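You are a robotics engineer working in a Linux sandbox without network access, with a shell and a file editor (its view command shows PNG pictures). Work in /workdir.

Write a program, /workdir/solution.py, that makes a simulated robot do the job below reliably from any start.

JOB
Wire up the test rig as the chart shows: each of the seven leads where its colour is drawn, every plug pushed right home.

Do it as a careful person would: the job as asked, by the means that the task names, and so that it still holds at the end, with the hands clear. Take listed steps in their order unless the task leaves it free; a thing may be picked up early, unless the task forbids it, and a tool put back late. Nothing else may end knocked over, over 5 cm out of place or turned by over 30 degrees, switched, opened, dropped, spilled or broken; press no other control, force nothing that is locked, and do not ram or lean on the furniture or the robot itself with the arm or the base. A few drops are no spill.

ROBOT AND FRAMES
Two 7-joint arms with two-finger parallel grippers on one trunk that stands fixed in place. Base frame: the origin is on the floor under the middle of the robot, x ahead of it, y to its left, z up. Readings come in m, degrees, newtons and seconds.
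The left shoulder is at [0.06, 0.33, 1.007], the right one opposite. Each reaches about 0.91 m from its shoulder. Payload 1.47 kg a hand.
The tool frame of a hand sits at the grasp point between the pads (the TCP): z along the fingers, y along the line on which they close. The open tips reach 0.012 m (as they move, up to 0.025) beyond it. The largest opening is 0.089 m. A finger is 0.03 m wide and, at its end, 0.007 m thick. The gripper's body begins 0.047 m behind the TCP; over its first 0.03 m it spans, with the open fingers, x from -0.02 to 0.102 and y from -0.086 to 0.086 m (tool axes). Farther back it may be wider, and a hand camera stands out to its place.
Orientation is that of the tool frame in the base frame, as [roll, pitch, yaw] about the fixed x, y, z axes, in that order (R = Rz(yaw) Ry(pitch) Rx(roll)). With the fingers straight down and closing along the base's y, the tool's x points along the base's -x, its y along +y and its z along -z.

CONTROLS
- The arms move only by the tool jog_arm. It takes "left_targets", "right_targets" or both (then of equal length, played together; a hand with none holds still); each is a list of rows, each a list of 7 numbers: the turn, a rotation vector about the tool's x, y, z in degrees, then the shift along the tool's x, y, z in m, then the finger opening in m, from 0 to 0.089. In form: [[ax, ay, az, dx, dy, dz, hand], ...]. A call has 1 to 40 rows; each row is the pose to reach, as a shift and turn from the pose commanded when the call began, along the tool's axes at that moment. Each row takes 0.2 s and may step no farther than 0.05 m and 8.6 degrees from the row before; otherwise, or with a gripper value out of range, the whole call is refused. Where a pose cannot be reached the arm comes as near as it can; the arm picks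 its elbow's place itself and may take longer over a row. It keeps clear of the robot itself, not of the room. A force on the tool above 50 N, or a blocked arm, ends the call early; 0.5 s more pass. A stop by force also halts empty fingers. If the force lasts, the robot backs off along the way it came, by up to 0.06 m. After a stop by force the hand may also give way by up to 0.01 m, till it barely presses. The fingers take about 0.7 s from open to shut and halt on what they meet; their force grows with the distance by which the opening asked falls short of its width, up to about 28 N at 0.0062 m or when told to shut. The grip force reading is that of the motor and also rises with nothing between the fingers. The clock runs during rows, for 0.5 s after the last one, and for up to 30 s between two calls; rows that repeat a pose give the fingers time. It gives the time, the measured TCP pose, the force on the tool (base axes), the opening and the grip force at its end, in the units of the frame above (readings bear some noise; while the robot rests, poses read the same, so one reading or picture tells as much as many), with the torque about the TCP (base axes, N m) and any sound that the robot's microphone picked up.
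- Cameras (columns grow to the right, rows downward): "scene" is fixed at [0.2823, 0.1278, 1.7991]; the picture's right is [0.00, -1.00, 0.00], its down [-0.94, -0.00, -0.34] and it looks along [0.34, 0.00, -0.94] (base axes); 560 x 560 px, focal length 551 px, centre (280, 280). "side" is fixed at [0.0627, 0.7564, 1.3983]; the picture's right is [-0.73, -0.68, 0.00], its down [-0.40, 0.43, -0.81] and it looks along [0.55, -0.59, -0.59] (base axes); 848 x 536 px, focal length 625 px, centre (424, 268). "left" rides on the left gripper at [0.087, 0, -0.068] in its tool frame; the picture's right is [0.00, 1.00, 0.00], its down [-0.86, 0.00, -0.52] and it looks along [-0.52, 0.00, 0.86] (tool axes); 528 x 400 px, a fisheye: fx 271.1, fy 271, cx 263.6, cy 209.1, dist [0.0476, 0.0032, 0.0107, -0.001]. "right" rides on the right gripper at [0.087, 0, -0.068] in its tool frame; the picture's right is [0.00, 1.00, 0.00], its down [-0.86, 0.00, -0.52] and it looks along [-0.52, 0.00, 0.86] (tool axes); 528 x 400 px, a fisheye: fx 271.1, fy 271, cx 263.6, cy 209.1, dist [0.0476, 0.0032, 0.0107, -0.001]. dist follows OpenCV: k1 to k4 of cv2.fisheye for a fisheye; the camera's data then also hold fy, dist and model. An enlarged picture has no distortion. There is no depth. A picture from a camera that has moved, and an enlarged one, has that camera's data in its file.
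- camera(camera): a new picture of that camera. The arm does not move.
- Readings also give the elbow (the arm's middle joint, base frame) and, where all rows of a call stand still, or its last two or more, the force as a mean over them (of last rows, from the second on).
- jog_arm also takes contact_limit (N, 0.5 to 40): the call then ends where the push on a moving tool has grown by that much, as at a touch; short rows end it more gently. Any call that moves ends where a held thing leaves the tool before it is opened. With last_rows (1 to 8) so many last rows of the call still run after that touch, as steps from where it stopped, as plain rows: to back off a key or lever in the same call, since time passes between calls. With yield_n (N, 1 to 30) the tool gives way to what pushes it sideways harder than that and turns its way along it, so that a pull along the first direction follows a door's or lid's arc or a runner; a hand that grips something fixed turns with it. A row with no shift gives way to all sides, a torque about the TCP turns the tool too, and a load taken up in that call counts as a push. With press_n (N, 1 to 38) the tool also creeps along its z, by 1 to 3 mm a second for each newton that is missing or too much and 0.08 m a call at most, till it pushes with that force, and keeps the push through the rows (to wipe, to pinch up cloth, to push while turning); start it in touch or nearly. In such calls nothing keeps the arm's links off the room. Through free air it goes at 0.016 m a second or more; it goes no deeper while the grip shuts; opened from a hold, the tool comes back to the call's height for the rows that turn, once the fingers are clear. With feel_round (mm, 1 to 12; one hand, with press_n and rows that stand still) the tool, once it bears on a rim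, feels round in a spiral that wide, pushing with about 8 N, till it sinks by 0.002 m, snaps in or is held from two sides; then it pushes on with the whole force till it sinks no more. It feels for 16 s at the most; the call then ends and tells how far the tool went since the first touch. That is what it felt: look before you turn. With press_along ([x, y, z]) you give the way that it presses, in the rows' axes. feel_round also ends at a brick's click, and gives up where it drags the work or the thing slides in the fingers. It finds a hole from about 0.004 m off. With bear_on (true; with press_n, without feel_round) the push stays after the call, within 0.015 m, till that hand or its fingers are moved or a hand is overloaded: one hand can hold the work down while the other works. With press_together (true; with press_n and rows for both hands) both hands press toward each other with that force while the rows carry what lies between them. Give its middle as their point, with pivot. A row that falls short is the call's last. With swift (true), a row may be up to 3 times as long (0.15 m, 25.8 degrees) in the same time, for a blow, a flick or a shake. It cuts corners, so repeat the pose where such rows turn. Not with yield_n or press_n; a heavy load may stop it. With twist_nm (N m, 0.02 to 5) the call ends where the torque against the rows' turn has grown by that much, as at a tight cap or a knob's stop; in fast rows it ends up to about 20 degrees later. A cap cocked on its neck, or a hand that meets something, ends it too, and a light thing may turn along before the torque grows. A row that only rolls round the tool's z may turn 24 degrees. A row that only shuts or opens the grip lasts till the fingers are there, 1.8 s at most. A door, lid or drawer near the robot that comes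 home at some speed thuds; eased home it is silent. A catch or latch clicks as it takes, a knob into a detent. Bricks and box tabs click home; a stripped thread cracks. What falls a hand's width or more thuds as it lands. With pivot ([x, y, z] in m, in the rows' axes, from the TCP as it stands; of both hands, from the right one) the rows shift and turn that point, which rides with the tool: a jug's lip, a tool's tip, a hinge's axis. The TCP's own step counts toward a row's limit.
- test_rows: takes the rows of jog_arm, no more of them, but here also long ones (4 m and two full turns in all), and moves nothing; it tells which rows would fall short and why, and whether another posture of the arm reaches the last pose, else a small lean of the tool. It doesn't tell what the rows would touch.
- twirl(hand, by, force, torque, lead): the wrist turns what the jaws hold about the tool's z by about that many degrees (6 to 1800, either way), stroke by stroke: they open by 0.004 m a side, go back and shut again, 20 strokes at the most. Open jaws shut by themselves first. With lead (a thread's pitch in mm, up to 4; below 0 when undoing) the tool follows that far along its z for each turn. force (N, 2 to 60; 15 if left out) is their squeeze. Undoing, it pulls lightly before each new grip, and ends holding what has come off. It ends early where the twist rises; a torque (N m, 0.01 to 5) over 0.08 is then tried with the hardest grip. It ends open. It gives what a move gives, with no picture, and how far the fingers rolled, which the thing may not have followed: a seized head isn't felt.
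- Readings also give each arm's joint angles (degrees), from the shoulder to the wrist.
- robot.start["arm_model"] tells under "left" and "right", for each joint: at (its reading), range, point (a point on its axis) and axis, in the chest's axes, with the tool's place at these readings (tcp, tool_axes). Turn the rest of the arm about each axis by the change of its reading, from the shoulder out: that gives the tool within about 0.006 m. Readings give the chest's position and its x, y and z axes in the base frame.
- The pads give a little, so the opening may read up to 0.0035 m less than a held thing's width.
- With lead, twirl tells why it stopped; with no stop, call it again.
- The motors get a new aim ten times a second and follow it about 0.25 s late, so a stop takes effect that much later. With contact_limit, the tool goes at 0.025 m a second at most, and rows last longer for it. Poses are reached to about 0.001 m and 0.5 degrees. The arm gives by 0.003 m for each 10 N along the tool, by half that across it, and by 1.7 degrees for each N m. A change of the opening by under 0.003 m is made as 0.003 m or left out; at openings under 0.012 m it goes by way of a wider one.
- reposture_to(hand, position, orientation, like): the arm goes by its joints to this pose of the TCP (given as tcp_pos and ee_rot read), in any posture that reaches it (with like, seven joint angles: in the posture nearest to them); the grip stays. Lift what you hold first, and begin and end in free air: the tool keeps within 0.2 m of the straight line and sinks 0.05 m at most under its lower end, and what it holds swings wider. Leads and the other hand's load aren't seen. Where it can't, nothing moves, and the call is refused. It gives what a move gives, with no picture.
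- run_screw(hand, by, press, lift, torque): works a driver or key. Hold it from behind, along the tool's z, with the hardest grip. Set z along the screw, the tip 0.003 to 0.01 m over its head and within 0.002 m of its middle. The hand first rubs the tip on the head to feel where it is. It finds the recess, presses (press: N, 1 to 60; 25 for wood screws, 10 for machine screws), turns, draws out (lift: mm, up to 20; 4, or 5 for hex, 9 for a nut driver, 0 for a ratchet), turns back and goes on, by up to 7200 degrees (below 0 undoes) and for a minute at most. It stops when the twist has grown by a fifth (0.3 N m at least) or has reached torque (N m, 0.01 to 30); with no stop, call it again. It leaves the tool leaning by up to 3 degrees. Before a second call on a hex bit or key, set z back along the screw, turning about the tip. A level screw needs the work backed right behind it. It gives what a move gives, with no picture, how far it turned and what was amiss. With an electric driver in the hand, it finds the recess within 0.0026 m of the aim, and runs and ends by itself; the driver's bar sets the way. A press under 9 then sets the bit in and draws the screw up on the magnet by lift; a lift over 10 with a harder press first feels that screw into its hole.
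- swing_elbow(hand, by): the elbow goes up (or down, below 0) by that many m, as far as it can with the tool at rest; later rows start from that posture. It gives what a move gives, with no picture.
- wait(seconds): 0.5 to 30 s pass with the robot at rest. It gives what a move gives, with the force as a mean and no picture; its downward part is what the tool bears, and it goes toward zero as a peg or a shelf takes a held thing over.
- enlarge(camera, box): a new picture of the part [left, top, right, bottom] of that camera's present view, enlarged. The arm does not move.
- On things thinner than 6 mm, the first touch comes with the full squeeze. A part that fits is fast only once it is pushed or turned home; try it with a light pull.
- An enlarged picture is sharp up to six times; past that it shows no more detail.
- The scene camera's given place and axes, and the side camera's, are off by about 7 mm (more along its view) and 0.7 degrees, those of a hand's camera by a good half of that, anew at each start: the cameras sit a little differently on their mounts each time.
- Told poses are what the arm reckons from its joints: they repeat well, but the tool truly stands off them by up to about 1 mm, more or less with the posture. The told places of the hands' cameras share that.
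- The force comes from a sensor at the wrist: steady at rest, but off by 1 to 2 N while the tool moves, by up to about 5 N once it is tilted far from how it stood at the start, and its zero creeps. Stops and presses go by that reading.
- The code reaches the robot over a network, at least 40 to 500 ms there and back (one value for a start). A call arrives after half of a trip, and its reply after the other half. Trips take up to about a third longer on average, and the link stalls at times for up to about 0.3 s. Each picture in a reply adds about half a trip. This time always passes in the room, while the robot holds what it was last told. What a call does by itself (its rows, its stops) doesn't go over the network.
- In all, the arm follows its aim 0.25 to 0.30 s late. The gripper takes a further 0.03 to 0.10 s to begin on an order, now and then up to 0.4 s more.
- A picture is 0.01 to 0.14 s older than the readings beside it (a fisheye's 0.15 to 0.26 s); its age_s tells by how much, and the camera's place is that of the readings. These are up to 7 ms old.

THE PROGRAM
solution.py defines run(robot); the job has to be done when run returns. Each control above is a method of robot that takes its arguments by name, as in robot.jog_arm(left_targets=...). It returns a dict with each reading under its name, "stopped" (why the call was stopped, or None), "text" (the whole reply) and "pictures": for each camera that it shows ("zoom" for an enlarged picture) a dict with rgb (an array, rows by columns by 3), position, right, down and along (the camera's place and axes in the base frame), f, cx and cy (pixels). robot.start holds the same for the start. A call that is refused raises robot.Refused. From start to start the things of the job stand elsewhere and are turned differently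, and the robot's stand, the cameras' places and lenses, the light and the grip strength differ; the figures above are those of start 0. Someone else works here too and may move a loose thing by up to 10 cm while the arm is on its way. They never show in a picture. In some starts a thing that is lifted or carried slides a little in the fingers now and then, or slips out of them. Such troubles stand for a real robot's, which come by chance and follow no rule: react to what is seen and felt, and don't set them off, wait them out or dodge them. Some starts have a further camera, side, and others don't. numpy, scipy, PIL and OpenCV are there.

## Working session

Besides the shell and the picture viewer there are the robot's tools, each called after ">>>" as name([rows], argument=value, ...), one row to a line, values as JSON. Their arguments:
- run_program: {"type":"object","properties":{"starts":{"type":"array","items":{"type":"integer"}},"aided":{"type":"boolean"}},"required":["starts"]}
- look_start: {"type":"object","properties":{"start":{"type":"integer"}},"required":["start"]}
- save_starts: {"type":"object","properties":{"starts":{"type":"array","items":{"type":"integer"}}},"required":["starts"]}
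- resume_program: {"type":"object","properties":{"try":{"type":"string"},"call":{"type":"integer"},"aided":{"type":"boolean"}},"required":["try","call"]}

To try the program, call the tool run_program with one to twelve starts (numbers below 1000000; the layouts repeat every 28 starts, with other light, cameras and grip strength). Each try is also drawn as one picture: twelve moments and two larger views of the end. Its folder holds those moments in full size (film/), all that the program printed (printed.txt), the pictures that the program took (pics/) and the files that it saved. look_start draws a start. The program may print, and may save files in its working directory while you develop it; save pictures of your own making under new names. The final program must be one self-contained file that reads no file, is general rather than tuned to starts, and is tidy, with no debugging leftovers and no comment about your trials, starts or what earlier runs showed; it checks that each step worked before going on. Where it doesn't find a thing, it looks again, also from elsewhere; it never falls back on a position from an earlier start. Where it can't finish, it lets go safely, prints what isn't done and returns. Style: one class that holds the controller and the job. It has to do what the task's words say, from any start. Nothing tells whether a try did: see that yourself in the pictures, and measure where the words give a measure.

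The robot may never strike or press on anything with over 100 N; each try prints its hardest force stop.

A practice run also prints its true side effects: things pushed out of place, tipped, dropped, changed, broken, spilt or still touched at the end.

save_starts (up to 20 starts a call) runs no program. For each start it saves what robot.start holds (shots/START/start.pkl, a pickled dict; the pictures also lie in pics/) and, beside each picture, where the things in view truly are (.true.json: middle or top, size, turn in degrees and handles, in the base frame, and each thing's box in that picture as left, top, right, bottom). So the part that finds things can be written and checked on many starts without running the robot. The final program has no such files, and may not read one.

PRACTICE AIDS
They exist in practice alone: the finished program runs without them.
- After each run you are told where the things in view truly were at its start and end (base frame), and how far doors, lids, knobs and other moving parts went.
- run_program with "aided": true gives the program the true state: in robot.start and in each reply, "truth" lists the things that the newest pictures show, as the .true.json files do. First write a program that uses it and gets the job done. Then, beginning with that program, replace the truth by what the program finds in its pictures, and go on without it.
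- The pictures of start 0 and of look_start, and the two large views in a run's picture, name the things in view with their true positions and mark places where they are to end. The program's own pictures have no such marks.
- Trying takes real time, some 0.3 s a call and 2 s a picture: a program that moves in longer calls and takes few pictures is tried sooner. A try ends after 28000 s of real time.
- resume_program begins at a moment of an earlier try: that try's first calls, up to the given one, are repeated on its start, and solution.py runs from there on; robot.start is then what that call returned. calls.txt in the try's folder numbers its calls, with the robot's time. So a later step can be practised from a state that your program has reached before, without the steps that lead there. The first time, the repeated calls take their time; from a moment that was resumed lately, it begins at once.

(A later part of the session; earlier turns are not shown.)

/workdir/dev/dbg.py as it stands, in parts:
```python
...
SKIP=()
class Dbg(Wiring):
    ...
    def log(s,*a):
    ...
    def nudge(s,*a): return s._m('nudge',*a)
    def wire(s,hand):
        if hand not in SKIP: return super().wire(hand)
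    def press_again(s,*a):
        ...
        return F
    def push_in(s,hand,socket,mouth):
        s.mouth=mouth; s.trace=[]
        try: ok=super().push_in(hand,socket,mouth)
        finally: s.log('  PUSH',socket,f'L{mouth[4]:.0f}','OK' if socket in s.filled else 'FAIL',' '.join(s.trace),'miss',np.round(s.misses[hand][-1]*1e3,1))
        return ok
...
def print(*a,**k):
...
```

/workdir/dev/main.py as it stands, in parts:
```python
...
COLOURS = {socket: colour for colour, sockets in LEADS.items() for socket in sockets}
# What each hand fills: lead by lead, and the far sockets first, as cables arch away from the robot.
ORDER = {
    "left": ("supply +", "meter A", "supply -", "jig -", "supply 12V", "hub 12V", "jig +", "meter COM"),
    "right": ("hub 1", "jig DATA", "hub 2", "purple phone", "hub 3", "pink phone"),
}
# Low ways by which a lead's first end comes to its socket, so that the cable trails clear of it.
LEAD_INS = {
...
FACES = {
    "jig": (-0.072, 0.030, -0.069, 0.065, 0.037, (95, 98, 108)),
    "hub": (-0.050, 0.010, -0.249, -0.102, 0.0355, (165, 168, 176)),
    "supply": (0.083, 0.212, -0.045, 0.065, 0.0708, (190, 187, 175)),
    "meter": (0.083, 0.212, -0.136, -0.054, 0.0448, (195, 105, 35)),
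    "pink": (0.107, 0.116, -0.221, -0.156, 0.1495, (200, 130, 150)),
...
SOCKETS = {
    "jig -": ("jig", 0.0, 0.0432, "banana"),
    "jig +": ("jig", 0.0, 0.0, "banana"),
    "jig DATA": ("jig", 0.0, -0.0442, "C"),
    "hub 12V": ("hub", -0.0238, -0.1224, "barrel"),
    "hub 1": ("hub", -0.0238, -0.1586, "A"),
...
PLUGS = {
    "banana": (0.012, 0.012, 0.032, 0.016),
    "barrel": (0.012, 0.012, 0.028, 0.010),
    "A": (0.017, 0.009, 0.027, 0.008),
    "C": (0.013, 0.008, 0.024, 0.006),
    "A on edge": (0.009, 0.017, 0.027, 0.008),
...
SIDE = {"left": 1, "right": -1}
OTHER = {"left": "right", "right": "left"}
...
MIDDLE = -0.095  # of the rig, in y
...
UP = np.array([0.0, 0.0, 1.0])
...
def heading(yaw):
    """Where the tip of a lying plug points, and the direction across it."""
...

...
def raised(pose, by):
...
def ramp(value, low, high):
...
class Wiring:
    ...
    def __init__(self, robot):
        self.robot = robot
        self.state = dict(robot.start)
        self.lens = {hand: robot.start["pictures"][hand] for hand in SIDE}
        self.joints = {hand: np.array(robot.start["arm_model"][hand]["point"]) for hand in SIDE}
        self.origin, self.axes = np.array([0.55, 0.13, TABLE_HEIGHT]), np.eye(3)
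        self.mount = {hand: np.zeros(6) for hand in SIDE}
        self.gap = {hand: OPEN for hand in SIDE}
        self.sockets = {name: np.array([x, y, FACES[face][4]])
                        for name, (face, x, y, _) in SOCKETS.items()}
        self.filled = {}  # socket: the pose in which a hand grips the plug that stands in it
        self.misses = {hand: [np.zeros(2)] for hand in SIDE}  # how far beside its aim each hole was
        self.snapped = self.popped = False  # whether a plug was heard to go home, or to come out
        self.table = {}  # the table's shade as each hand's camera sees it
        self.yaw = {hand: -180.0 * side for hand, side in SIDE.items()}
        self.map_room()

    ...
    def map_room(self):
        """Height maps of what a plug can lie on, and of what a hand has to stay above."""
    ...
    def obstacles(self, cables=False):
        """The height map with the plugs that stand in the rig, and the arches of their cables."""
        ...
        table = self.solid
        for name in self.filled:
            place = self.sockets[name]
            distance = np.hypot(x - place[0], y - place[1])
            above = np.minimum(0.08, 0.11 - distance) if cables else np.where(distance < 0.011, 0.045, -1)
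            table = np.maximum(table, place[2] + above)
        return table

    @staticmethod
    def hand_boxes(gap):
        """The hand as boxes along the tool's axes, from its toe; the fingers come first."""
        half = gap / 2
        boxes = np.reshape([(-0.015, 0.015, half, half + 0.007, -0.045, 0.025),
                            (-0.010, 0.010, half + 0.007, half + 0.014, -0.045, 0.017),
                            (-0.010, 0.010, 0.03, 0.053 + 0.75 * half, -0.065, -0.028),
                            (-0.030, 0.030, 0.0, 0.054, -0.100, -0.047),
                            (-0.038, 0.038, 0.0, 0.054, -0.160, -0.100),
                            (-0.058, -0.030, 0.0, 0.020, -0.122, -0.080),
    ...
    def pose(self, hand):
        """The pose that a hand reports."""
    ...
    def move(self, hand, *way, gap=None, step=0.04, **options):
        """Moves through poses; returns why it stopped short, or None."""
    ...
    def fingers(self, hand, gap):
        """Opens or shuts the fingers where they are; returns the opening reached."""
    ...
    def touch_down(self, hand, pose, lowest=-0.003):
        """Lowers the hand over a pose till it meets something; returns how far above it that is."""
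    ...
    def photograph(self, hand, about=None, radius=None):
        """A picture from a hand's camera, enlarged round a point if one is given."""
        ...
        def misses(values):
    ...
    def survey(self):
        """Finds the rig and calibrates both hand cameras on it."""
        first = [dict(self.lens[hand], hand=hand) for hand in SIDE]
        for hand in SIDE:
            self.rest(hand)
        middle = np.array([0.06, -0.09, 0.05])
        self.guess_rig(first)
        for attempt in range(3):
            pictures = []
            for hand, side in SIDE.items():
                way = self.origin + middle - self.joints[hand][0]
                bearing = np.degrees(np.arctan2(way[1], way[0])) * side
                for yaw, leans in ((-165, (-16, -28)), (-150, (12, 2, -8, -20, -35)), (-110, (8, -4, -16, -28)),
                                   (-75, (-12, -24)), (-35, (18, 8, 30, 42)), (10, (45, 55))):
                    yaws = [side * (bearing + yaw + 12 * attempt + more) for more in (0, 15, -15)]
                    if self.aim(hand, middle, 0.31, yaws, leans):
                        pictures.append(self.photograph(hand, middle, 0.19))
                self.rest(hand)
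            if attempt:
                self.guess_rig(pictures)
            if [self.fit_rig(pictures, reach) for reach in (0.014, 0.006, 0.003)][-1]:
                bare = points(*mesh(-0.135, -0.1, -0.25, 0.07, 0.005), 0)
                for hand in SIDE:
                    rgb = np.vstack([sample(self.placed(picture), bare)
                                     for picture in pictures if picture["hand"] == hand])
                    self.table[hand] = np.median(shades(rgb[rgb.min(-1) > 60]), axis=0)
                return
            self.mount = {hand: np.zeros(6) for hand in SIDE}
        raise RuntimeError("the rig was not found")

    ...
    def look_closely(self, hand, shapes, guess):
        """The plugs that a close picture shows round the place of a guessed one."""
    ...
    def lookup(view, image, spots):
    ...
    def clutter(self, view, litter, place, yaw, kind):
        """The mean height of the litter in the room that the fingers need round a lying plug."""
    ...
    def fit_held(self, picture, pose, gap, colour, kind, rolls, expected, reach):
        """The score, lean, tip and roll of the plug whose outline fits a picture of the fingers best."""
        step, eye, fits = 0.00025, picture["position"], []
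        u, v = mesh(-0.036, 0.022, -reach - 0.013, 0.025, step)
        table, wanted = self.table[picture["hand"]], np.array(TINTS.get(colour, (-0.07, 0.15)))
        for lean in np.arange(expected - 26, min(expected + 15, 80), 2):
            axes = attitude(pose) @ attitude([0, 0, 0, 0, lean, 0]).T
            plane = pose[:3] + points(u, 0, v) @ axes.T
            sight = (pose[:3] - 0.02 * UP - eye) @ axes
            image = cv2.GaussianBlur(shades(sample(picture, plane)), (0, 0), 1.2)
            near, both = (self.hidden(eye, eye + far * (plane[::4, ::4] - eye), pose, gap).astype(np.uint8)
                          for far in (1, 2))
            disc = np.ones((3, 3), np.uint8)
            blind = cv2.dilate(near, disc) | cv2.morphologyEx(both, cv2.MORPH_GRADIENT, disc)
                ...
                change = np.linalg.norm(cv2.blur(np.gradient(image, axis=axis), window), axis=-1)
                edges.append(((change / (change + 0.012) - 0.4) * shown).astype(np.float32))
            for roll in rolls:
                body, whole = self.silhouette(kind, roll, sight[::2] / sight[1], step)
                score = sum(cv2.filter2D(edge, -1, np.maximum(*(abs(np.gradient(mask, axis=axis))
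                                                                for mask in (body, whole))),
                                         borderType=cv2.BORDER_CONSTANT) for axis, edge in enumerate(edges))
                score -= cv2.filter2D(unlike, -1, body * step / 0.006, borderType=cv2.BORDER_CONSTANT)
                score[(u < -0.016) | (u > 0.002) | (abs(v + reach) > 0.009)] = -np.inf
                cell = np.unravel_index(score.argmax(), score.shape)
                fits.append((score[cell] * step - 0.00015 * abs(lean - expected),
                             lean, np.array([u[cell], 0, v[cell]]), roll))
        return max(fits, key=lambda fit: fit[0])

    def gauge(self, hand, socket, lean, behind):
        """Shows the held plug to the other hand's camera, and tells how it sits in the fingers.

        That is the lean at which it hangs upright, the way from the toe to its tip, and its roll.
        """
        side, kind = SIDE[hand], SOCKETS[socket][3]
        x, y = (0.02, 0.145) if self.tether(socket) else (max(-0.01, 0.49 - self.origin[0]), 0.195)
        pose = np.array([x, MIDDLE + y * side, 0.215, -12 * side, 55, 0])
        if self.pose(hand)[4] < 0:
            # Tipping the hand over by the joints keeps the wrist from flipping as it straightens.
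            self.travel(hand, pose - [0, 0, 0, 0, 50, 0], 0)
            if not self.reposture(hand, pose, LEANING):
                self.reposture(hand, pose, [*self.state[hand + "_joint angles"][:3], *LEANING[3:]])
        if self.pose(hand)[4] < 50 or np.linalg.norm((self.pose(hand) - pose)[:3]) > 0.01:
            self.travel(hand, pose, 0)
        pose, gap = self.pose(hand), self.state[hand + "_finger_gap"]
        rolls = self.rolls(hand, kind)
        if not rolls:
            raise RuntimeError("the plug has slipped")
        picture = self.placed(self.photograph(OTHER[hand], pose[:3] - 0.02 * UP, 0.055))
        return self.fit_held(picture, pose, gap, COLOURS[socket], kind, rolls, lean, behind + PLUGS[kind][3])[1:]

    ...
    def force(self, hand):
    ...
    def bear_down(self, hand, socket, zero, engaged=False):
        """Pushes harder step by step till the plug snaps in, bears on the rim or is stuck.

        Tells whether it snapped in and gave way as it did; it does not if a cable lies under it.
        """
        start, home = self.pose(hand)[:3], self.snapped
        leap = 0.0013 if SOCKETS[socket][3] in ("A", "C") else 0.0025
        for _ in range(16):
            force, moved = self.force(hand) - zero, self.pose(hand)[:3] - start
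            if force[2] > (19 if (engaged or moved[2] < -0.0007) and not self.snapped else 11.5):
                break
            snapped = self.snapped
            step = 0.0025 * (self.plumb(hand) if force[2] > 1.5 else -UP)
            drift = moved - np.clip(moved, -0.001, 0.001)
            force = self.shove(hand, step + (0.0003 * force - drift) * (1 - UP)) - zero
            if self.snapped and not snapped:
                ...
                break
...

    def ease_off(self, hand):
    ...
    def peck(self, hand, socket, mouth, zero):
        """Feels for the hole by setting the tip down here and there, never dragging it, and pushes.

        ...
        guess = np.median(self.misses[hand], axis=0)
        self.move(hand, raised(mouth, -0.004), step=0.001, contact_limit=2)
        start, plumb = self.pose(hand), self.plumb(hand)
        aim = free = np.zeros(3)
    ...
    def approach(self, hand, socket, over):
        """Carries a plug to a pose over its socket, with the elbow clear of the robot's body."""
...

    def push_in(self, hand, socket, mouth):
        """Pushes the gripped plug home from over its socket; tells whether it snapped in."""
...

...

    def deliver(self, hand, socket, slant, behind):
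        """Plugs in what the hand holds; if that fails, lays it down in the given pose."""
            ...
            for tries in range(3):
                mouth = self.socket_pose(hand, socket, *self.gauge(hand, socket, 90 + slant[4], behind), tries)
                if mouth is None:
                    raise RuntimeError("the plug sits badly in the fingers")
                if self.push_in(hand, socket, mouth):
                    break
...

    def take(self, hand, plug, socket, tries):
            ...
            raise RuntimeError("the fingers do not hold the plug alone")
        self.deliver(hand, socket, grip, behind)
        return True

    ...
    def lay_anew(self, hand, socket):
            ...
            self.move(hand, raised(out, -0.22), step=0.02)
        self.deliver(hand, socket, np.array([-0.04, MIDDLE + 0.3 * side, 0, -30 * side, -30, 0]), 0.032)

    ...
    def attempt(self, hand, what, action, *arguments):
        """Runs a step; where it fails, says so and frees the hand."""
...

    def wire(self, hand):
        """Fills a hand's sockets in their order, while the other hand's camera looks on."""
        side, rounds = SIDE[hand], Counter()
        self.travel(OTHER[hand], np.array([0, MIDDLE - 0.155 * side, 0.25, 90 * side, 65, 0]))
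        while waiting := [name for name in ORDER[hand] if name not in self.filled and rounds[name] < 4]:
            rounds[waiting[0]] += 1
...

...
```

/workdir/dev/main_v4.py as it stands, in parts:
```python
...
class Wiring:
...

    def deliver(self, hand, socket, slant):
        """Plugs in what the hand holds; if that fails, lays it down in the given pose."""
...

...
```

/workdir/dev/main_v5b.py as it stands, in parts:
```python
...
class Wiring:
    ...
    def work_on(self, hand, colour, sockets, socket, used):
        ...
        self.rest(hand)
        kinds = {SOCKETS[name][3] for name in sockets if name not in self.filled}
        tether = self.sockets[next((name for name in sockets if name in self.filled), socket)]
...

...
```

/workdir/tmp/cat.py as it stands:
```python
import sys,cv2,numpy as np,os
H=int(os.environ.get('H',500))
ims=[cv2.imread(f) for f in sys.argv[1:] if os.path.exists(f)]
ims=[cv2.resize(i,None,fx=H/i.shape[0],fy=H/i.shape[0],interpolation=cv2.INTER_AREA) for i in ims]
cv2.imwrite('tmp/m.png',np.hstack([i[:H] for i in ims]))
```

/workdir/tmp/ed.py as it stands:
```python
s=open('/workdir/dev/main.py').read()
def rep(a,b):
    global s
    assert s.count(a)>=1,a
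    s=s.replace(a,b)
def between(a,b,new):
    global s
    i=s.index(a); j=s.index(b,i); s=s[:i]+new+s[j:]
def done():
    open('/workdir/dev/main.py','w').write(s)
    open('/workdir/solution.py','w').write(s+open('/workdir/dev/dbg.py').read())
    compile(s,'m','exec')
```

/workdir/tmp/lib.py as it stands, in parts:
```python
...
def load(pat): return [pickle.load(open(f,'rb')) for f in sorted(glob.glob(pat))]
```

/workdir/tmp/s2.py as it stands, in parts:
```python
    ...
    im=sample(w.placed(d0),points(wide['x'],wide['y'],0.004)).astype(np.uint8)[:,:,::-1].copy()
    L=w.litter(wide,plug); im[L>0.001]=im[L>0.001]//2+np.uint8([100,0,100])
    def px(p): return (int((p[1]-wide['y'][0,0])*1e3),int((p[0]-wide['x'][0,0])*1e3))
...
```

View /workdir/tmp/m.png

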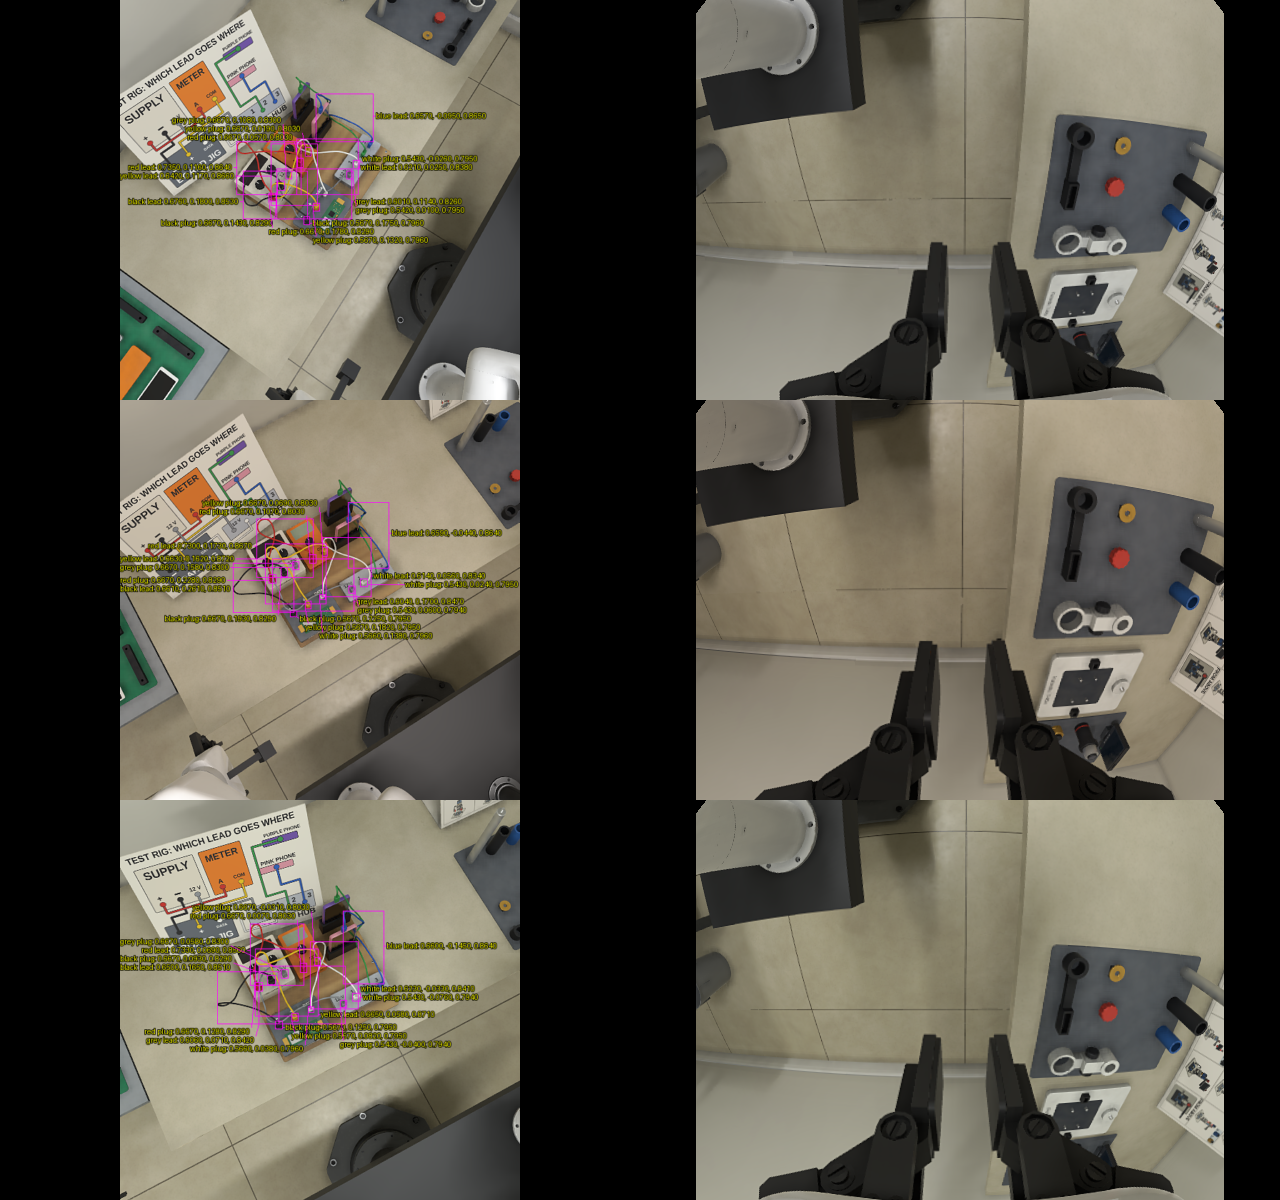

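```bash
cd /workdir && cat > tmp/sn.py <<'E'
import re,glob,collections,sys
d=collections.defaultdict(list)
for f in sum((glob.glob(f'runs/{r}_start*/log.txt') for r in sys.argv[1:]),[]):
    for l in open(f):
        m=re.match(r'  PUSH (.*) L\d+ (\w+) (.*)',l)
        if not m: continue
        t=re.sub(r'\([^)]*\)','',m.group(3)).split()
        for i,x in enumerate(t):
            if x.endswith('*') and i and ':' in t[i-1]:
                a,fa=map(float,t[i-1].split(':')); b,fb=map(float,x[:-1].split(':'))
                k='ph' if 'phone' in m.group(1) else 'C' if 'DATA' in m.group(1) else 'bar' if '12V' in m.group(1) else 'A' if 'hub' in m.group(1) else 'ban'
                d[k].append((round(b-a,1),int(fb-fa),int(fb),m.group(2)[0]))
for k,v in d.items(): print(k,len(v),' '.join(f'{a}/{b:+d}/{c}{"" if o=="O" else "F"}' for a,b,c,o in sorted(v)[:24]))
E
python tmp/sn.py 041 037
```

```text
ban 157 0.0/+4/21F 0.1/+2/20F 0.1/+3/22F 0.6/+3/20F 0.6/+3/22F 0.7/+1/19F 0.7/+3/19F 0.9/+3/18F 1.0/+5/24F 1.2/+3/20F 1.3/+2/20F 1.3/+3/21F 1.4/+2/17F 1.4/+3/20F 1.7/+2/18 1.8/+1/9 2.2/+1/19F 3.4/-2/13 3.5/-2/11 3.5/-2/14 3.6/-2/13 3.6/+0/12 3.7/-4/8 3.7/-4/12
bar 49 1.3/+2/11 1.5/+4/13 3.7/-1/15 3.8/-3/12 3.9/-2/13 3.9/-2/13 4.0/-5/10 4.0/-4/11 4.0/-3/11 4.0/-3/12 4.0/-2/11 4.0/-2/13 4.0/-2/13 4.0/-2/13 4.0/-2/13 4.0/-1/14 4.1/-5/9 4.1/-3/9 4.1/-3/11 4.1/-3/12 4.1/-3/12 4.1/-2/12 4.1/-2/12 4.1/-1/14
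A 54 0.5/+3/8 1.4/+2/12 1.5/+1/9 1.5/+2/11 1.7/+2/8 1.8/-1/9 1.8/+0/9 2.3/+0/10 2.3/+0/16 2.6/+0/15 2.8/+0/15 3.0/-1/14 3.0/+1/15 3.1/-1/13 3.2/-1/14 3.2/-1/16 3.3/-4/11 3.3/-2/13 3.3/-1/14 3.4/-2/11 3.6/-4/12 3.6/-2/12 3.7/-3/10 3.8/-6/8
C 22 1.5/+0/18 1.8/+0/15 1.8/+1/15 2.1/+0/15 2.3/-1/14 2.3/+1/18 2.4/+1/15 2.5/+0/14 2.5/+0/14 2.5/+0/14 2.5/+0/15 2.5/+1/17 3.0/-1/14 3.3/-3/10 3.3/-2/12 3.3/-1/13 3.4/-2/12 3.4/-1/13 3.6/-1/12 3.7/-1/12 4.3/-2/12 4.4/-4/10
ph 33 1.7/+1/17 2.0/+1/20F 2.2/+1/15 2.5/+1/16 3.2/-2/13 3.2/-1/13 3.2/-1/15 3.2/+0/14 3.3/-1/12 3.3/-1/14 3.3/-1/14 3.4/-1/13 3.4/-1/14 3.4/-1/14 3.4/-1/14 3.4/-1/14 3.4/+0/15 3.5/-1/13 3.5/-1/13 3.5/-1/13 3.5/-1/14 3.5/-1/14 3.5/-1/14 3.5/+0/13
```

```bash
cd /workdir && cat > tmp/e8.py <<'E'
import sys; sys.path.insert(0,'tmp')
import ed
from ed import rep, between, done
between('# What each hand fills','# Low ways by which','''# Which hand fills which sockets: lead by lead, and those whose slack falls over other sockets late.
STAGES = (
    ("left", ("supply +", "meter A", "supply -", "jig -", "jig +", "meter COM")),
    ("right", ("hub 1", "jig DATA", "hub 2", "purple phone", "hub 3", "pink phone")),
    ("left", ("supply 12V", "hub 12V")),
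)
''')
rep('''    def wire(self, hand):
        """Fills a hand's sockets in their order''','''    def wire(self, hand, sockets):
        """Fills sockets in their order''')
rep('for name in ORDER[hand] if name','for name in sockets if name')
rep('''            for hand in SIDE:
                self.attempt(hand, f"{hand} side", self.wire)''','''            for hand, sockets in STAGES:
                self.attempt(hand, f"{hand} side", self.wire, sockets)''')
# gauge
rep('''        self.snapped = self.popped = False''','''        self.hold = 60, 0.03  # the lean at which a held plug should hang upright, and the toe over its front
        self.snapped = self.popped = False''')
rep('for lean in np.arange(expected - 26, min(expected + 15, 80), 2):','for lean in np.arange(38, min(expected + 15, 80), 2):')
rep('score[(u < -0.016) | (u > 0.002)','score[(u < -0.017) | (u > 0.002)')
rep('def gauge(self, hand, socket, lean, behind):','def gauge(self, hand, socket):')
rep('''        return self.fit_held(picture, pose, gap, COLOURS[socket], kind, rolls, lean, behind + PLUGS[kind][3])[1:]''',
'''        lean, reach = self.hold[0], self.hold[1] + PLUGS[kind][3]
        return self.fit_held(picture, pose, gap, COLOURS[socket], kind, rolls, lean, reach)[1:]''')
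rep('leap = 0.0013 if','leap = 0.00165 if')
rep('''        self.move(hand, raised(mouth, -0.004), step=0.001, contact_limit=2)
        start, plumb''','''        met = self.move(hand, raised(mouth, -0.004), step=0.001, contact_limit=2)
        if not met and SOCKETS[socket][3] != "banana":
            return 0, False
        start, plumb''')
between('    def push_in(self, hand, socket, mouth):','    @staticmethod\n    def way_out','''    def sweep(self, hand, mouth, tries):
        """Pushes cables away from a socket, with the held plug's tip just above the face."""
        heights = []
        for ahead in (0.012, -0.012):
            spot = mouth + [ahead, 0, 0, 0, 0, 0]
            self.move(hand, raised(spot, 0.009), step=0.008)
            heights.append(self.touch_down(hand, spot))
            self.move(hand, raised(spot, 0.009), step=0.008)
        middle = raised(mouth, min(heights) + 0.0008)
        angles = np.radians(np.arange(0, 361, 30) + 180 * tries)
        ring = [middle + [0.022 * np.cos(angle), 0.009 * np.sin(angle), 0, 0, 0, 0] for angle in angles]
        self.move(hand, raised(middle, 0.008), middle, *ring, step=0.005, contact_limit=4)
        self.move(hand, raised(self.pose(hand), 0.01), raised(mouth, 0.01), step=0.008)

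    def push_in(self, hand, socket, mouth, tries):
        """Pushes the gripped plug home from over its socket; tells whether it snapped in."""
        place, kind = self.sockets[socket], SOCKETS[socket][3]
        forward, sideways = heading(mouth[3])
        mouth = mouth + [*np.median(self.misses[hand], axis=0), 0, 0, 0, 0]
        self.approach(hand, socket, raised(mouth, 0.03))
        if tries and "phone" not in socket:
            self.sweep(hand, mouth, tries)
        self.move(hand, raised(mouth, 0.005), step=0.008)
        self.snapped, zero = False, self.force(hand)
        depth, home = self.peck(hand, socket, mouth, zero)
        self.ease_off(hand)
        toe = place - 0.012 * forward + 0.032 * UP + ((self.pose(hand)[:3] - place) @ sideways) * sideways
        firm = np.array([*toe, mouth[3], 60, 0])
        if 0.0025 < depth < PLUGS[kind][3] + 0.004 and not home:
            # A new grip is straighter, and high enough to keep the fingertips off any cable.
            self.fingers(hand, self.state[hand + "_finger_gap"] + 0.004)
            self.move(hand, raised(firm, 0.004), step=0.005)
            self.fingers(hand, 0)
            self.hold = 60, 0.033
            home = not self.snapped and self.bear_down(hand, socket, zero, engaged=True)
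            self.ease_off(hand)
        if home:
            self.filled[socket] = firm
        return home

''')
rep('def deliver(self, hand, socket, slant, behind):','def deliver(self, hand, socket, slant):')
rep('*self.gauge(hand, socket, 90 + slant[4], behind), tries)','*self.gauge(hand, socket), tries)')
rep('if self.push_in(hand, socket, mouth):','if self.push_in(hand, socket, mouth, tries):')
rep('''        self.deliver(hand, socket, grip, behind)''','''        self.hold = 90 - slant, behind
        self.deliver(hand, socket, grip)''')
rep('''        self.deliver(hand, socket, np.array([-0.04, MIDDLE + 0.3 * side, 0, -30 * side, -30, 0]), 0.032)''',
'''        self.hold = 60, 0.032
        self.deliver(hand, socket, np.array([-0.04, MIDDLE + 0.3 * side, 0, -30 * side, -30, 0]))''')
done()
d=open('dev/dbg.py').read()
d=d.replace('''    def wire(s,hand):
        if hand not in SKIP: return super().wire(hand)''','''    def wire(s,hand,sockets):
        if hand not in SKIP: return super().wire(hand,sockets)''')
d=d.replace('def push_in(s,hand,socket,mouth):','def push_in(s,hand,socket,mouth,tries):').replace('super().push_in(hand,socket,mouth)','super().push_in(hand,socket,mouth,tries)')
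open('dev/dbg.py','w').write(d)
E
python tmp/e8.py; grep -n "^==" runs/041_start15/log.txt | head -9; ls runs/041_start15/state* | head -12; sed -n 257,261p runs/041_start15/calls.txt
cat > tmp/exp_sw.py <<'E'

def run(robot):
    import json,os
    global _W
    c=json.load(open('/workdir/tmp/see.json'))
    _W=w=Dbg.__new__(Dbg); w.robot=robot; w.state=dict(robot.start); w.snapped=w.popped=False
    w.f=open('log.txt','w'); w.t0=_time.time(); w.tag='x'; w.lensed=1
    w.__dict__.update(_pickle.load(open(c['state'],'rb'))); w.map_room(); w.lens=_pickle.load(open(os.path.dirname(c['state'])+'/lens.pkl','rb'))
    w.sockets={name:np.array([x,y,FACES[face][4]]) for name,(face,x,y,_) in SOCKETS.items()}
    h=c['hand']; k=[0]
    def look():
        p=w.photograph(OTHER[h],w.sockets[c['socket']]+[0,0,0.01],0.06,'look'); cv2.imwrite(f'a{k[0]}.png',p['rgb'][:,:,::-1]); k[0]+=1
    look()
    sw=w.sweep
    def sweep(*a): look(); sw(*a); look()
    w.sweep=sweep
    try: exec(c['do'])
    except Exception: w.log(_tb.format_exc())
    look()
E
echo '{"state":"/workdir/runs/041_start15/state_0259.pkl","socket":"jig +","hand":"left","do":"w.attempt(h,\"x\",w.work_on,\"jig +\",Counter())"}' > tmp/see.json; cat dev/main.py dev/dbg.py tmp/exp_sw.py > solution.py
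```

```text
32:== red supply + call 44 real 95
56:== red meter A call 73 real 184
82:== black supply - call 104 real 287
125:== black jig - call 152 real 461
170:== grey supply 12V call 199 real 623
196:== grey hub 12V call 229 real 741
223:== yellow jig + call 259 real 884
526:== yellow jig + call 674 real 2489
runs/041_start15/state_0044.pkl
runs/041_start15/state_0073.pkl
runs/041_start15/state_0104.pkl
runs/041_start15/state_0121.pkl
runs/041_start15/state_0152.pkl
runs/041_start15/state_0169.pkl
runs/041_start15/state_0199.pkl
runs/041_start15/state_0229.pkl
runs/041_start15/state_0259.pkl
runs/041_start15/state_0329.pkl
runs/041_start15/state_0425.pkl
runs/041_start15/state_0443.pkl
257 413.0 s jog_arm
258 414.2 s jog_arm
259 416.7 s jog_arm
260 416.9 s test_rows
261 420.8 s jog_arm
```

>>> resume_program(try="041_start15", call=259, aided=true)

```text
start 15: the program ran to its end; ended at 470 s after 34 calls; force stops 0; side effects: none; picture: runs/045_start15/film.png
truly, at the start (base frame, m): black lead middle [0.669, 0.13, 0.757]; black plug middle [0.552, 0.172, 0.756], turned -111.0 degrees; black plug middle [0.539, 0.14, 0.756], turned -111.0 degrees; red lead middle [0.606, 0.183, 0.753]; red plug middle [0.488, 0.235, 0.756], turned -106.0 degrees; red plug middle [0.478, 0.203, 0.756], turned -106.0 degrees; yellow lead middle [0.552, 0.286, 0.753]; yellow plug middle [0.425, 0.308, 0.756], turned -92.0 degrees; yellow plug middle [0.424, 0.274, 0.756], turned -92.0 degrees; grey lead middle [0.567, 0.363, 0.753]; grey plug middle [0.444, 0.395, 0.756], turned -97.0 degrees; grey plug middle [0.44, 0.361, 0.756], turned -97.0 degrees; white lead middle [0.645, -0.289, 0.752]; white plug middle [0.526, -0.249, 0.754], turned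 -100.0 degrees; white plug middle [0.519, -0.283, 0.754], turned -100.0 degrees; blue lead middle [0.537, -0.378, 0.752]
truly, at the end (base frame, m): black lead middle [0.603, 0.113, 0.853]; black plug middle [0.617, 0.043, 0.829], turned -90.0 degrees; black plug middle [0.517, 0.075, 0.795], turned -90.0 degrees; red lead middle [0.684, 0.017, 0.863]; red plug middle [0.617, -0.043, 0.803], turned -180.0 degrees; red plug middle [0.617, 0.078, 0.829], turned -90.0 degrees; yellow lead middle [0.551, 0.144, 0.812]; yellow plug middle [0.454, 0.287, 0.756], turned -143.0 degrees; yellow plug middle [0.517, 0.032, 0.795], turned -90.0 degrees; grey lead middle [0.562, 0.044, 0.84]; grey plug middle [0.525, -0.046, 0.765], turned -87.0 degrees; grey plug middle [0.617, 0.008, 0.83], turned -90.0 degrees; white lead middle [0.645, -0.289, 0.752]; white plug middle [0.526, -0.249, 0.754], turned -100.0 degrees; white plug middle [0.519, -0.283, 0.754], turned -100.0 degrees; blue lead middle [0.537, -0.378, 0.752]
```

```bash
cd /workdir; cut -c1-220 runs/045_start15/log.txt | grep -vE "rest|aim"; H=330 python tmp/cat.py runs/045_start15/a?.png
```

```text
  pic 34 look
== yellow jig + call 260 real 2
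  pic 35 find_plugs
  detect (-83,275,0 350 ban 1.04) (-88,241,0 0 ban 1.02)
  pic 36 look_closely
  detect (-84,274,0 352 ban 1.21) (-89,240,0 0 ban 1.18) (-34,238,0 176 ban 0.55) (-34,269,0 176 ban 0.55) (-9,237,0 176 ban 0.46)
>> take banana [-89. 240.   0.] 0
  271 t=437 reach_for<take l [-77.8 239.4 25.0 | -0 -30.0 -0] F=[0.1, 0.4, 2.0] gap=21.6 q=[-30, 27, 39, 117, -12, 72, 17, 1.25]
  272 t=440 touch_down<reach_for l [-77.7 241.0 -0.2 | -0 -29.9 -0] F=[0.3, 0.3, 2.6] gap=21.6 q=[-28, 30, 37, 118, -13, 69, 18, 1.24] stopped in row 12 (left hand): the force on the tool changed by as much as was asked;
  273 t=441 fingers<take l [-77.7 240.9 -0.2 | -0 -29.9 -0] F=[0.2, 0.3, 2.2] gap=12.0 q=[-28, 30, 37, 118, -13, 69, 18, 1.24]
  274 t=444 gauge<deliver l [-10.1 99.7 214.8 | -12 4.8 0] F=[-0.4, 0.8, 0.3] gap=12.0 q=[-24, -6, 47, 119, 4, 60, 10, 1.3]
  REFUSED reposture_to ['reposture', 'gauge'] it found no way there; nothing moved
  275 t=447 reposture<gauge l [-10.2 99.6 214.7 | -12 54.9 -0] F=[-0.6, 1.9, -0.2] gap=12.0 q=[-14, -20, 50, 163, 22, -21, 4, 1.29]
  pic 37 gauge
  held 34 lean 64/60 tip -5.7 -42.0 roll 0 true tilt 9 vs 9 err [-0.   0.6  2. ]
  277 t=450 approach<push_in l [6.2 0.1 108.7 | 0 64.2 0] F=[-0.9, 1.9, 0.3] gap=12.0 q=[-63, -58, 120, 142, 46, -21, 35, 1.14]
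  278 t=452 approach<push_in l [6.9 0.1 109.2 | 0 64.2 0] F=[-0.3, 2.2, 0.3] gap=12.0 q=[-96, -38, 155, 134, 69, -46, -5, 1.21] left hand out of reach, approached as far as the arm can: row 1
  279 t=454 push_in<push_in l [5.2 -0.5 83.7 | -0 64.0 -0] F=[-0.8, 1.9, 0.4] gap=12.0 q=[-91, -44, 150, 135, 65, -44, 5, 1.19]
  280 t=456 peck<push_in l [5.2 -1.0 79.5 | -0 64.0 -0] F=[-0.8, 1.8, 0.4] gap=12.0 q=[-91, -45, 150, 134, 64, -44, 6, 1.18] stopped in row 6 (left hand): the force on the tool changed by as much as was asked; the comman
  289 t=466 ease_off<ease_off l [4.1 -0.5 66.1 | 0 65.1 -0] F=[-1.0, 1.9, 1.8] gap=12.0 q=[-91, -49, 151, 134, 64, -45, 9, 1.17] stopped in row 3 (left hand): the force on the tool changed by as much as was asked; the co
  PUSH jig + L64 OK (-1.0,-0.8)2.4:5 5.5:3 7.0:6 7.7:8 8.3:11 9.0:15 (-1.7,-0.5)12.8:10* 12.9:17 | miss [ 0.  -0.8]
  290 t=467 fingers<release l [4.1 -0.5 66.1 | 0 65.1 -0] F=[-0.9, 1.9, 0.6] gap=18.7 q=[-91, -49, 151, 134, 64, -45, 9, 1.17]
  291 t=469 release<deliver l [-53.2 -0.2 194.1 | -0 25.3 0] F=[-0.6, 1.2, 0.2] gap=18.7 q=[-115, -17, 161, 98, 163, -49, -123, 1.27]
  pic 38 look
```

```bash
cd /workdir && cat > tmp/e9.py <<'E'
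import sys; sys.path.insert(0,'tmp')
import ed
from ed import rep, between, done
between('''        litter = self.litter(wide, plug)
        litter[(wide''','''        table, good = self.obstacles(), []''','''        litter, faint = self.litter(wide, plug), {name: like > 0.2 for name, like in wide["maps"].items()}
        litter[faint.pop(plug["colour"]) & (litter < 0.01)] *= 0.3
        litter = np.maximum(litter, 0.0045 * np.max(list(faint.values()), axis=0) * (litter == 0)
                            * (wide["maps"][plug["colour"]] < 0.2))
        for x, y, turn in product(np.arange(-0.105, 0.06, 0.015), np.arange(0.205, 0.47, 0.015),
                                  (0, -30, 30, -60, 60)):
            place, yaw = np.array([x, MIDDLE + side * y, 0]), plug["yaw"] + turn
            way, tail = place - plug["place"], place - 0.05 * heading(yaw)[0]
            if np.linalg.norm(way) > 0.025:
                passed = np.linspace(plug["place"], place, 12) - 0.012 * heading(plug["yaw"])[0]
                places.append((abs(turn) / 60 + np.linalg.norm(way) * 4 + max(-way @ heading(yaw)[0], 0) * 8
                               + 5000 * self.clutter(wide, litter, place, yaw, kind)
                               + (self.lookup(wide, litter, passed) > 0.01).any()
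                               + ramp(y, 0.25, 0.2) + 0.4 * ramp(x, -0.085, -0.105) + ramp(x, 0, 0.1)
                               + 15 * max(np.linalg.norm(tail - tether) - 0.24, 0), place, turn))
''')
done()
E
python tmp/e9.py; sed -i 's/L=w.litter(wide,plug); im/L=np.maximum(w.litter(wide,plug),0.004*(np.max([m for k,m in wide["maps"].items() if k!=c],0)>0.2)); im/' tmp/s2.py; python tmp/s2.py "[('041_start14',k,'white',['C','C on edge'],'hub 1') for k in (54,56,62)]+[('041_start14',81,'blue',['A'],'hub 3'),('041_start22',21,'black',['banana'],'supply -'),('041_start22',29,'black',['banana'],'supply -'),('041_start25',18,'black',['banana'],'supply -'),('041_start21',18,'black',['banana'],'supply -'),('041_start12',18,'black',['banana'],'supply -')]" | sed 's/np.float64//g'
```

```text
041_start14 54 [ -15. -398.    0.] 44 [((0.1), [-45.0, -390.0], 0, (0.0)), ((0.2), [-60.0, -390.0], 0, (0.0)), ((0.2), [-75.0, -390.0], 0, (0.0)), ((0.3), [-75.0, -405.0], 0, (0.0))]
041_start14 56 [  -2. -418.    0.] 64 [((0.3), [-60.0, -390.0], 0, (0.0)), ((0.3), [-75.0, -390.0], 0, (0.0)), ((0.4), [-45.0, -390.0], 0, (0.0)), ((0.5), [-90.0, -405.0], 0, (0.0))]
041_start14 62 [ -39. -435.    0.] 56 [((0.3), [-90.0, -405.0], 0, (0.0)), ((0.4), [-75.0, -390.0], 0, (0.0)), ((0.4), [-60.0, -390.0], 0, (0.0)), ((0.4), [-90.0, -390.0], 0, (0.0))]
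041_start14 81 [ -48. -334.    0.] 12 [((0.2), [-45.0, -390.0], 0, (0.0)), ((0.2), [-60.0, -390.0], 0, (0.0)), ((0.3), [-75.0, -390.0], 0, (0.0)), ((0.3), [-45.0, -405.0], 0, (0.0))]
041_start22 21 [-37. 150.   0.] 332 [((0.1), [-30.0, 185.0], 0, (0.0)), ((0.1), [-45.0, 185.0], 0, (0.0)), ((0.2), [-15.0, 185.0], 0, (0.0)), ((0.2), [-75.0, 170.0], 0, (0.0))]
041_start22 29 [-64. 163.   0.] 336 [((0.5), [-90.0, 215.0], 0, (0.0)), ((0.5), [-90.0, 200.0], 0, (0.2)), ((0.6), [-105.0, 155.0], 0, (0.0)), ((0.6), [-105.0, 185.0], 0, (0.0))]
041_start25 18 [-43. 124.   0.] 8 [((0.5), [-45.0, 215.0], 0, (0.0)), ((0.6), [-15.0, 185.0], 0, (0.0)), ((0.6), [0.0, 155.0], 0, (0.0)), ((0.6), [-60.0, 215.0], 0, (0.0))]
041_start21 18 [-86.  93.   0.] 356 [((0.4), [-60.0, 155.0], 0, (0.0)), ((0.5), [-60.0, 170.0], 0, (0.0)), ((0.6), [-60.0, 200.0], 0, (0.0)), ((0.6), [-45.0, 155.0], 0, (0.0))]
041_start12 18 [ 24. 116.   0.] 16 [((0.2), [-15.0, 155.0], 0, (0.0)), ((0.3), [-15.0, 170.0], 0, (0.0)), ((0.3), [-30.0, 155.0], 0, (0.0)), ((0.3), [-30.0, 170.0], 0, (0.0))]
```

View /workdir/tmp/m.png

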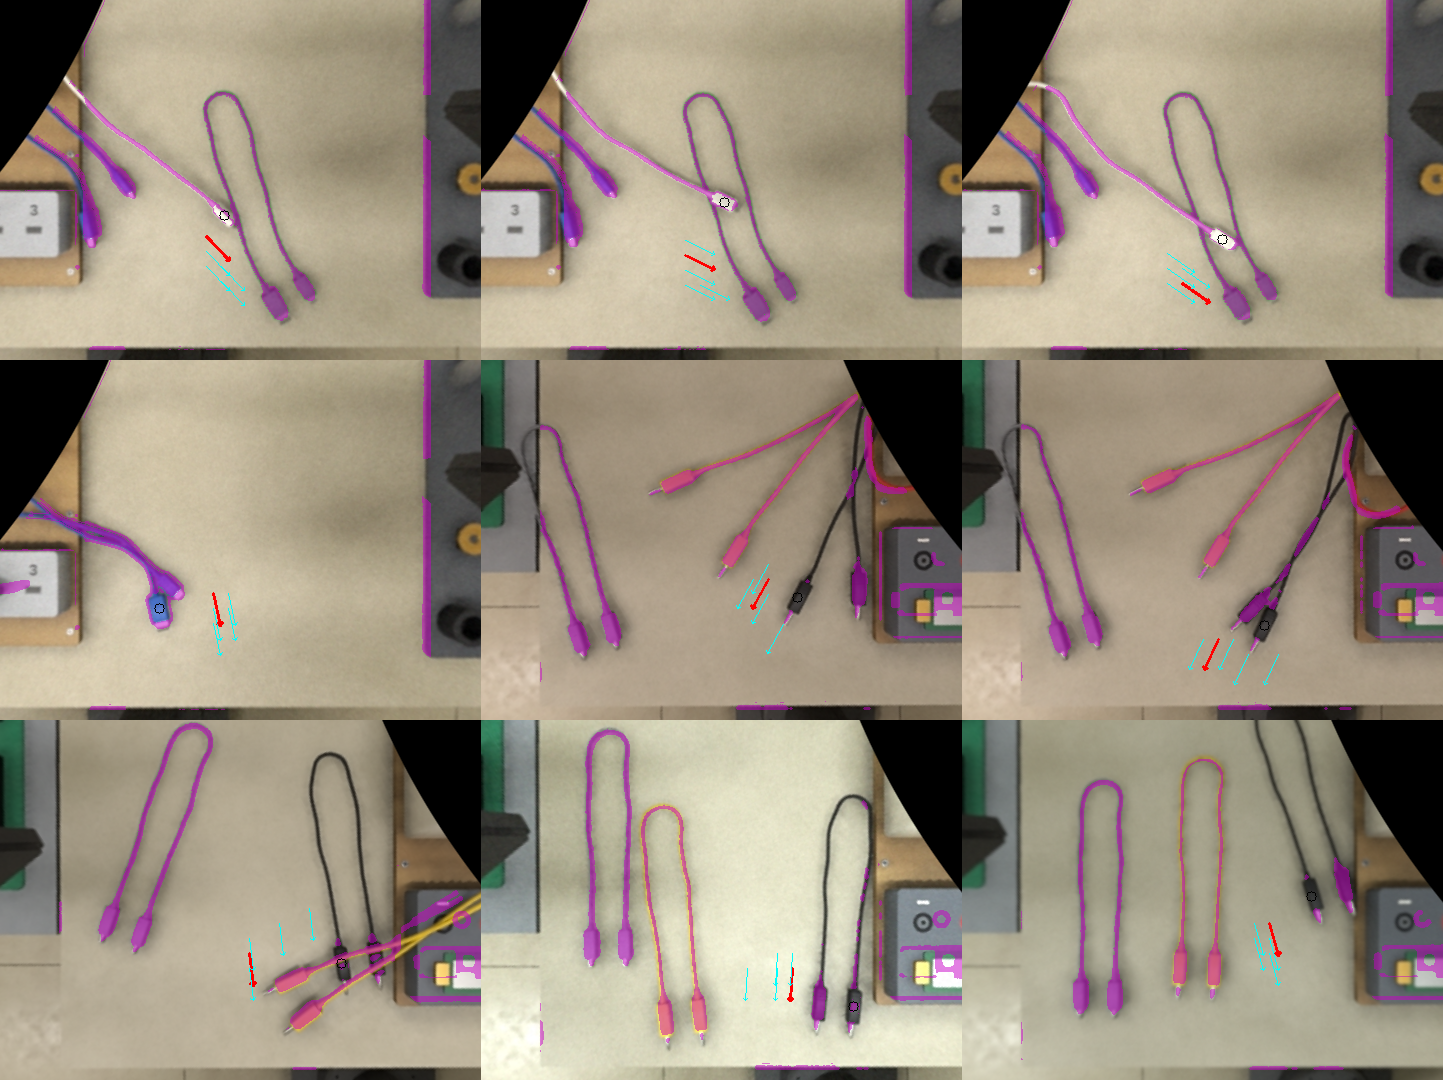

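```bash
cd /workdir && ls shots | tr '\n' ' '; python - <<'E'
import json,glob
for s in range(28):
    T={}
    for f in glob.glob(f'shots/{s}/pics/*.true.json')+glob.glob(f'shots/{s}/*.true.json'):
        j=json.load(open(f)); j=j['things'] if isinstance(j,dict) and 'things' in j else j
        for t in j:
            if t['name'].endswith(' lead'): T[t['name'].split()[0]]=t
    print(s,' '.join(f"{k}:{round(t['size'][2]*1e3)}" for k,t in T.items()))
E
```

```text
0 1 10 11 12 13 14 15 16 17 18 19 2 20 21 22 23 24 25 26 27 3 4 5 6 7 8 9 Traceback (most recent call last):
  File "<stdin>", line 8, in <module>
  File "<stdin>", line 8, in <genexpr>
KeyError: 'size'
```

```bash
cd /workdir && python - <<'E'
import json,glob
f=sorted(glob.glob('shots/27/pics/*scene*.true.json')+glob.glob('shots/27/*scene*.true.json'))[0]
j=json.load(open(f)); print(str(j)[:700])
for s in range(28):
    T={}
    for f in glob.glob(f'shots/{s}/pics/*.true.json')+glob.glob(f'shots/{s}/*.true.json'):
        j=json.load(open(f)); j=j['things'] if isinstance(j,dict) and 'things' in j else j
        for t in j:
            if t['name'].endswith(' lead'): T[t['name'].split()[0]]=t
    print(s,' '.join(f"{k}:{round(t['centre'][2]*1e3)-750}" for k,t in T.items() if t['centre'][2]>0.7535 or k in('white','blue','green') and t['centre'][2]>0.7525))
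E
```

```text
{'time_s': 0.0, 'things': [{'name': 'black lead', 'centre': [0.715, 0.258, 0.794], 'corners': [[0.635, 0.266, 0.756], [0.774, 0.235, 0.839], [0.78, 0.257, 0.812], [0.642, 0.299, 0.756]], 'top_z': 0.845, 'box': [205, 231, 253, 320]}, {'name': 'black plug', 'centre': [0.612, 0.305, 0.756], 'size': [0.012, 0.012, 0.048], 'yaw': -102.0, 'tilt': 90, 'foot_top_z': [0.75, 0.762], 'box': [235, 319, 250, 347]}, {'name': 'black plug', 'centre': [0.605, 0.272, 0.756], 'size': [0.012, 0.012, 0.048], 'yaw': -102.0, 'tilt': 90, 'foot_top_z': [0.75, 0.762], 'box': [252, 311, 267, 338]}, {'name': 'red lead', 'centre': [0.667, 0.335, 0.753], 'corners': [[0.568, 0.341, 0.756], [0.748, 0.304, 0.752], [0.754, 0
0 white:4 blue:4
1 red:4
2 black:4 red:7 blue:9
3 blue:7
4 red:5 white:9
5 white:6
6 black:5 red:6
7 grey:5
8 black:4 yellow:4 grey:5
9 red:6
10 red:7
11 
12 
13 
14 yellow:12 grey:4 blue:6
15 black:7
16 yellow:4
17 yellow:4 white:5 blue:6
18 red:7 white:8
19 white:3 blue:3
20 red:7
21 blue:4
22 yellow:4 white:3 blue:5
23 
24 red:4
25 red:4 yellow:9
26 black:4 red:4 blue:5
27 black:44 grey:5 blue:3
```

```bash
cd /workdir && cat > tmp/e10.py <<'E'
import sys; sys.path.insert(0,'tmp')
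import ed
from ed import rep, between, done
between('''        litter, faint = self.litter(wide, plug)''','''        for x, y, turn in product(np.arange(-0.105''','''        litter, own = self.litter(wide, plug), wide["maps"][plug["colour"]] > 0.2
        litter[(litter < 0.01) & (np.max(list(wide["maps"].values()), axis=0) > 0.2)] = 0.0045
        litter[(litter < 0.01) & own] = 0.0013
''')
rep('''class Wiring:''','''def adjacent(plug, other):
    """Whether two plugs lie too close together for a finger to get between them."""
    return np.linalg.norm(plug["place"] - other["place"]) < 0.026


class Wiring:''')
between('''        Returns the wide view, and the plugs of the wanted''','''        for x, y, yaw in ((0.02, 0.32''','''        Returns the wide view, and those plugs of a close view that may be the wanted one or crowd it.
        """
        side, first = SIDE[hand], None
        shapes = [shape for shape in PLUGS if shape.split()[0] in kinds]
        likely = wanted, "A on edge", "C on edge"
''')
between('''                plugs = [plug for plug in self.look_closely(hand, shapes, guess)''','''                doubtful += [plug''','''                near = self.look_closely(hand, shapes, guess)
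                plugs = [plug for plug in near if plug["kind"] in likely]
                if plugs and plugs[0]["score"] > 0.85:
                    return first, [plug for plug in near if plug["score"] > 0.85
                                   and (plug["kind"] in likely or adjacent(plug, plugs[0]))]
''')
between('''        # An end that lies close to the rig is dealt''','''            used[name] += 1''','''        # An end that lies close to the rig is dealt with before the other end drags it even closer,
        # but of two ends side by side it is the outer one that can make room.
        close = 0.205
        if len(plugs) > 1 and adjacent(*plugs[:2]) and used["shift"] % 2 == 0:
            plugs.sort(key=lambda plug: -SIDE[hand] * plug["place"][1])
            close = 0
        for name, plug in sorted(product(order, plugs), key=lambda choice: (
                used[choice[0]] // 2, abs(choice[1]["place"][1] - MIDDLE) > close)):
''')
done()
E
python tmp/e10.py; python tmp/s2.py "[('041_start14',k,'white',['C','C on edge'],'hub 1') for k in (54,56)]+[('041_start22',29,'black',['banana'],'supply -')]" | sed 's/np.float64//g'; python tmp/g1.py 'runs/041_start1[678]/*gauge.pkl' 'runs/041_start26/*gauge.pkl' | cut -c1-150; python tmp/g3.py white 'runs/041_start16/*gauge.pkl'
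```

```text
041_start14 54 [ -15. -398.    0.] 44 [((0.1), [-45.0, -390.0], 0, (0.0)), ((0.2), [-60.0, -390.0], 0, (0.0)), ((0.2), [-75.0, -390.0], 0, (0.0)), ((0.3), [-75.0, -405.0], 0, (0.0))]
041_start14 56 [  -2. -418.    0.] 64 [((0.3), [-60.0, -390.0], 0, (0.0)), ((0.3), [-75.0, -390.0], 0, (0.0)), ((0.4), [-45.0, -390.0], 0, (0.0)), ((0.5), [-90.0, -405.0], 0, (0.0))]
041_start22 29 [-64. 163.   0.] 336 [((0.5), [-90.0, 215.0], 0, (0.0)), ((0.6), [-105.0, 185.0], 0, (0.0)), ((0.6), [-90.0, 200.0], 0, (0.2)), ((0.6), [-90.0, 230.0], 0, (0.0))]
16/p046 yel b s18 l64/60 tip -10.7 -36.0 r45 | tilt 5 err -2.5 1.6 -4.4 BAD
16/p047 yel b s17 l66/60 tip -11.0 -35.2 r45 | tilt 8 err -2.6 1.1 -3.9 BAD
16/p064 whi C s20 l70/68 tip -1.7 -29.3 r0 | tilt 13 err 2.1 0.0 3.1 BAD
16/p067 whi C s11 l68/75 tip -6.2 -36.2 r0 | tilt 8 err 2.3 0.6 -3.6 BAD
16/p068 whi C s11 l72/75 tip -4.2 -37.0 r0 | tilt 7 err 1.9 0.5 -5.0 BAD
18/p043 gre A s29 l78/68 tip 1.0 -36.1 r0 ODD
bad 6 of 66 time 0.8666485006159003
[[-2.5 -2.2 -0.5  1.9  2.3]
 [-1.3 -0.4  0.5  1.6  1.8]
 [-4.4 -1.8 -0.2  2.4  2.9]
 [ 0.   0.1  0.9  2.3  5.4]]
```

```bash
cd /workdir && cat dev/main.py dev/dbg.py > solution.py && cp dev/main.py dev/main_v8.py && python -m pyflakes dev/main.py 2>/dev/null
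```

```text
(no output)
```

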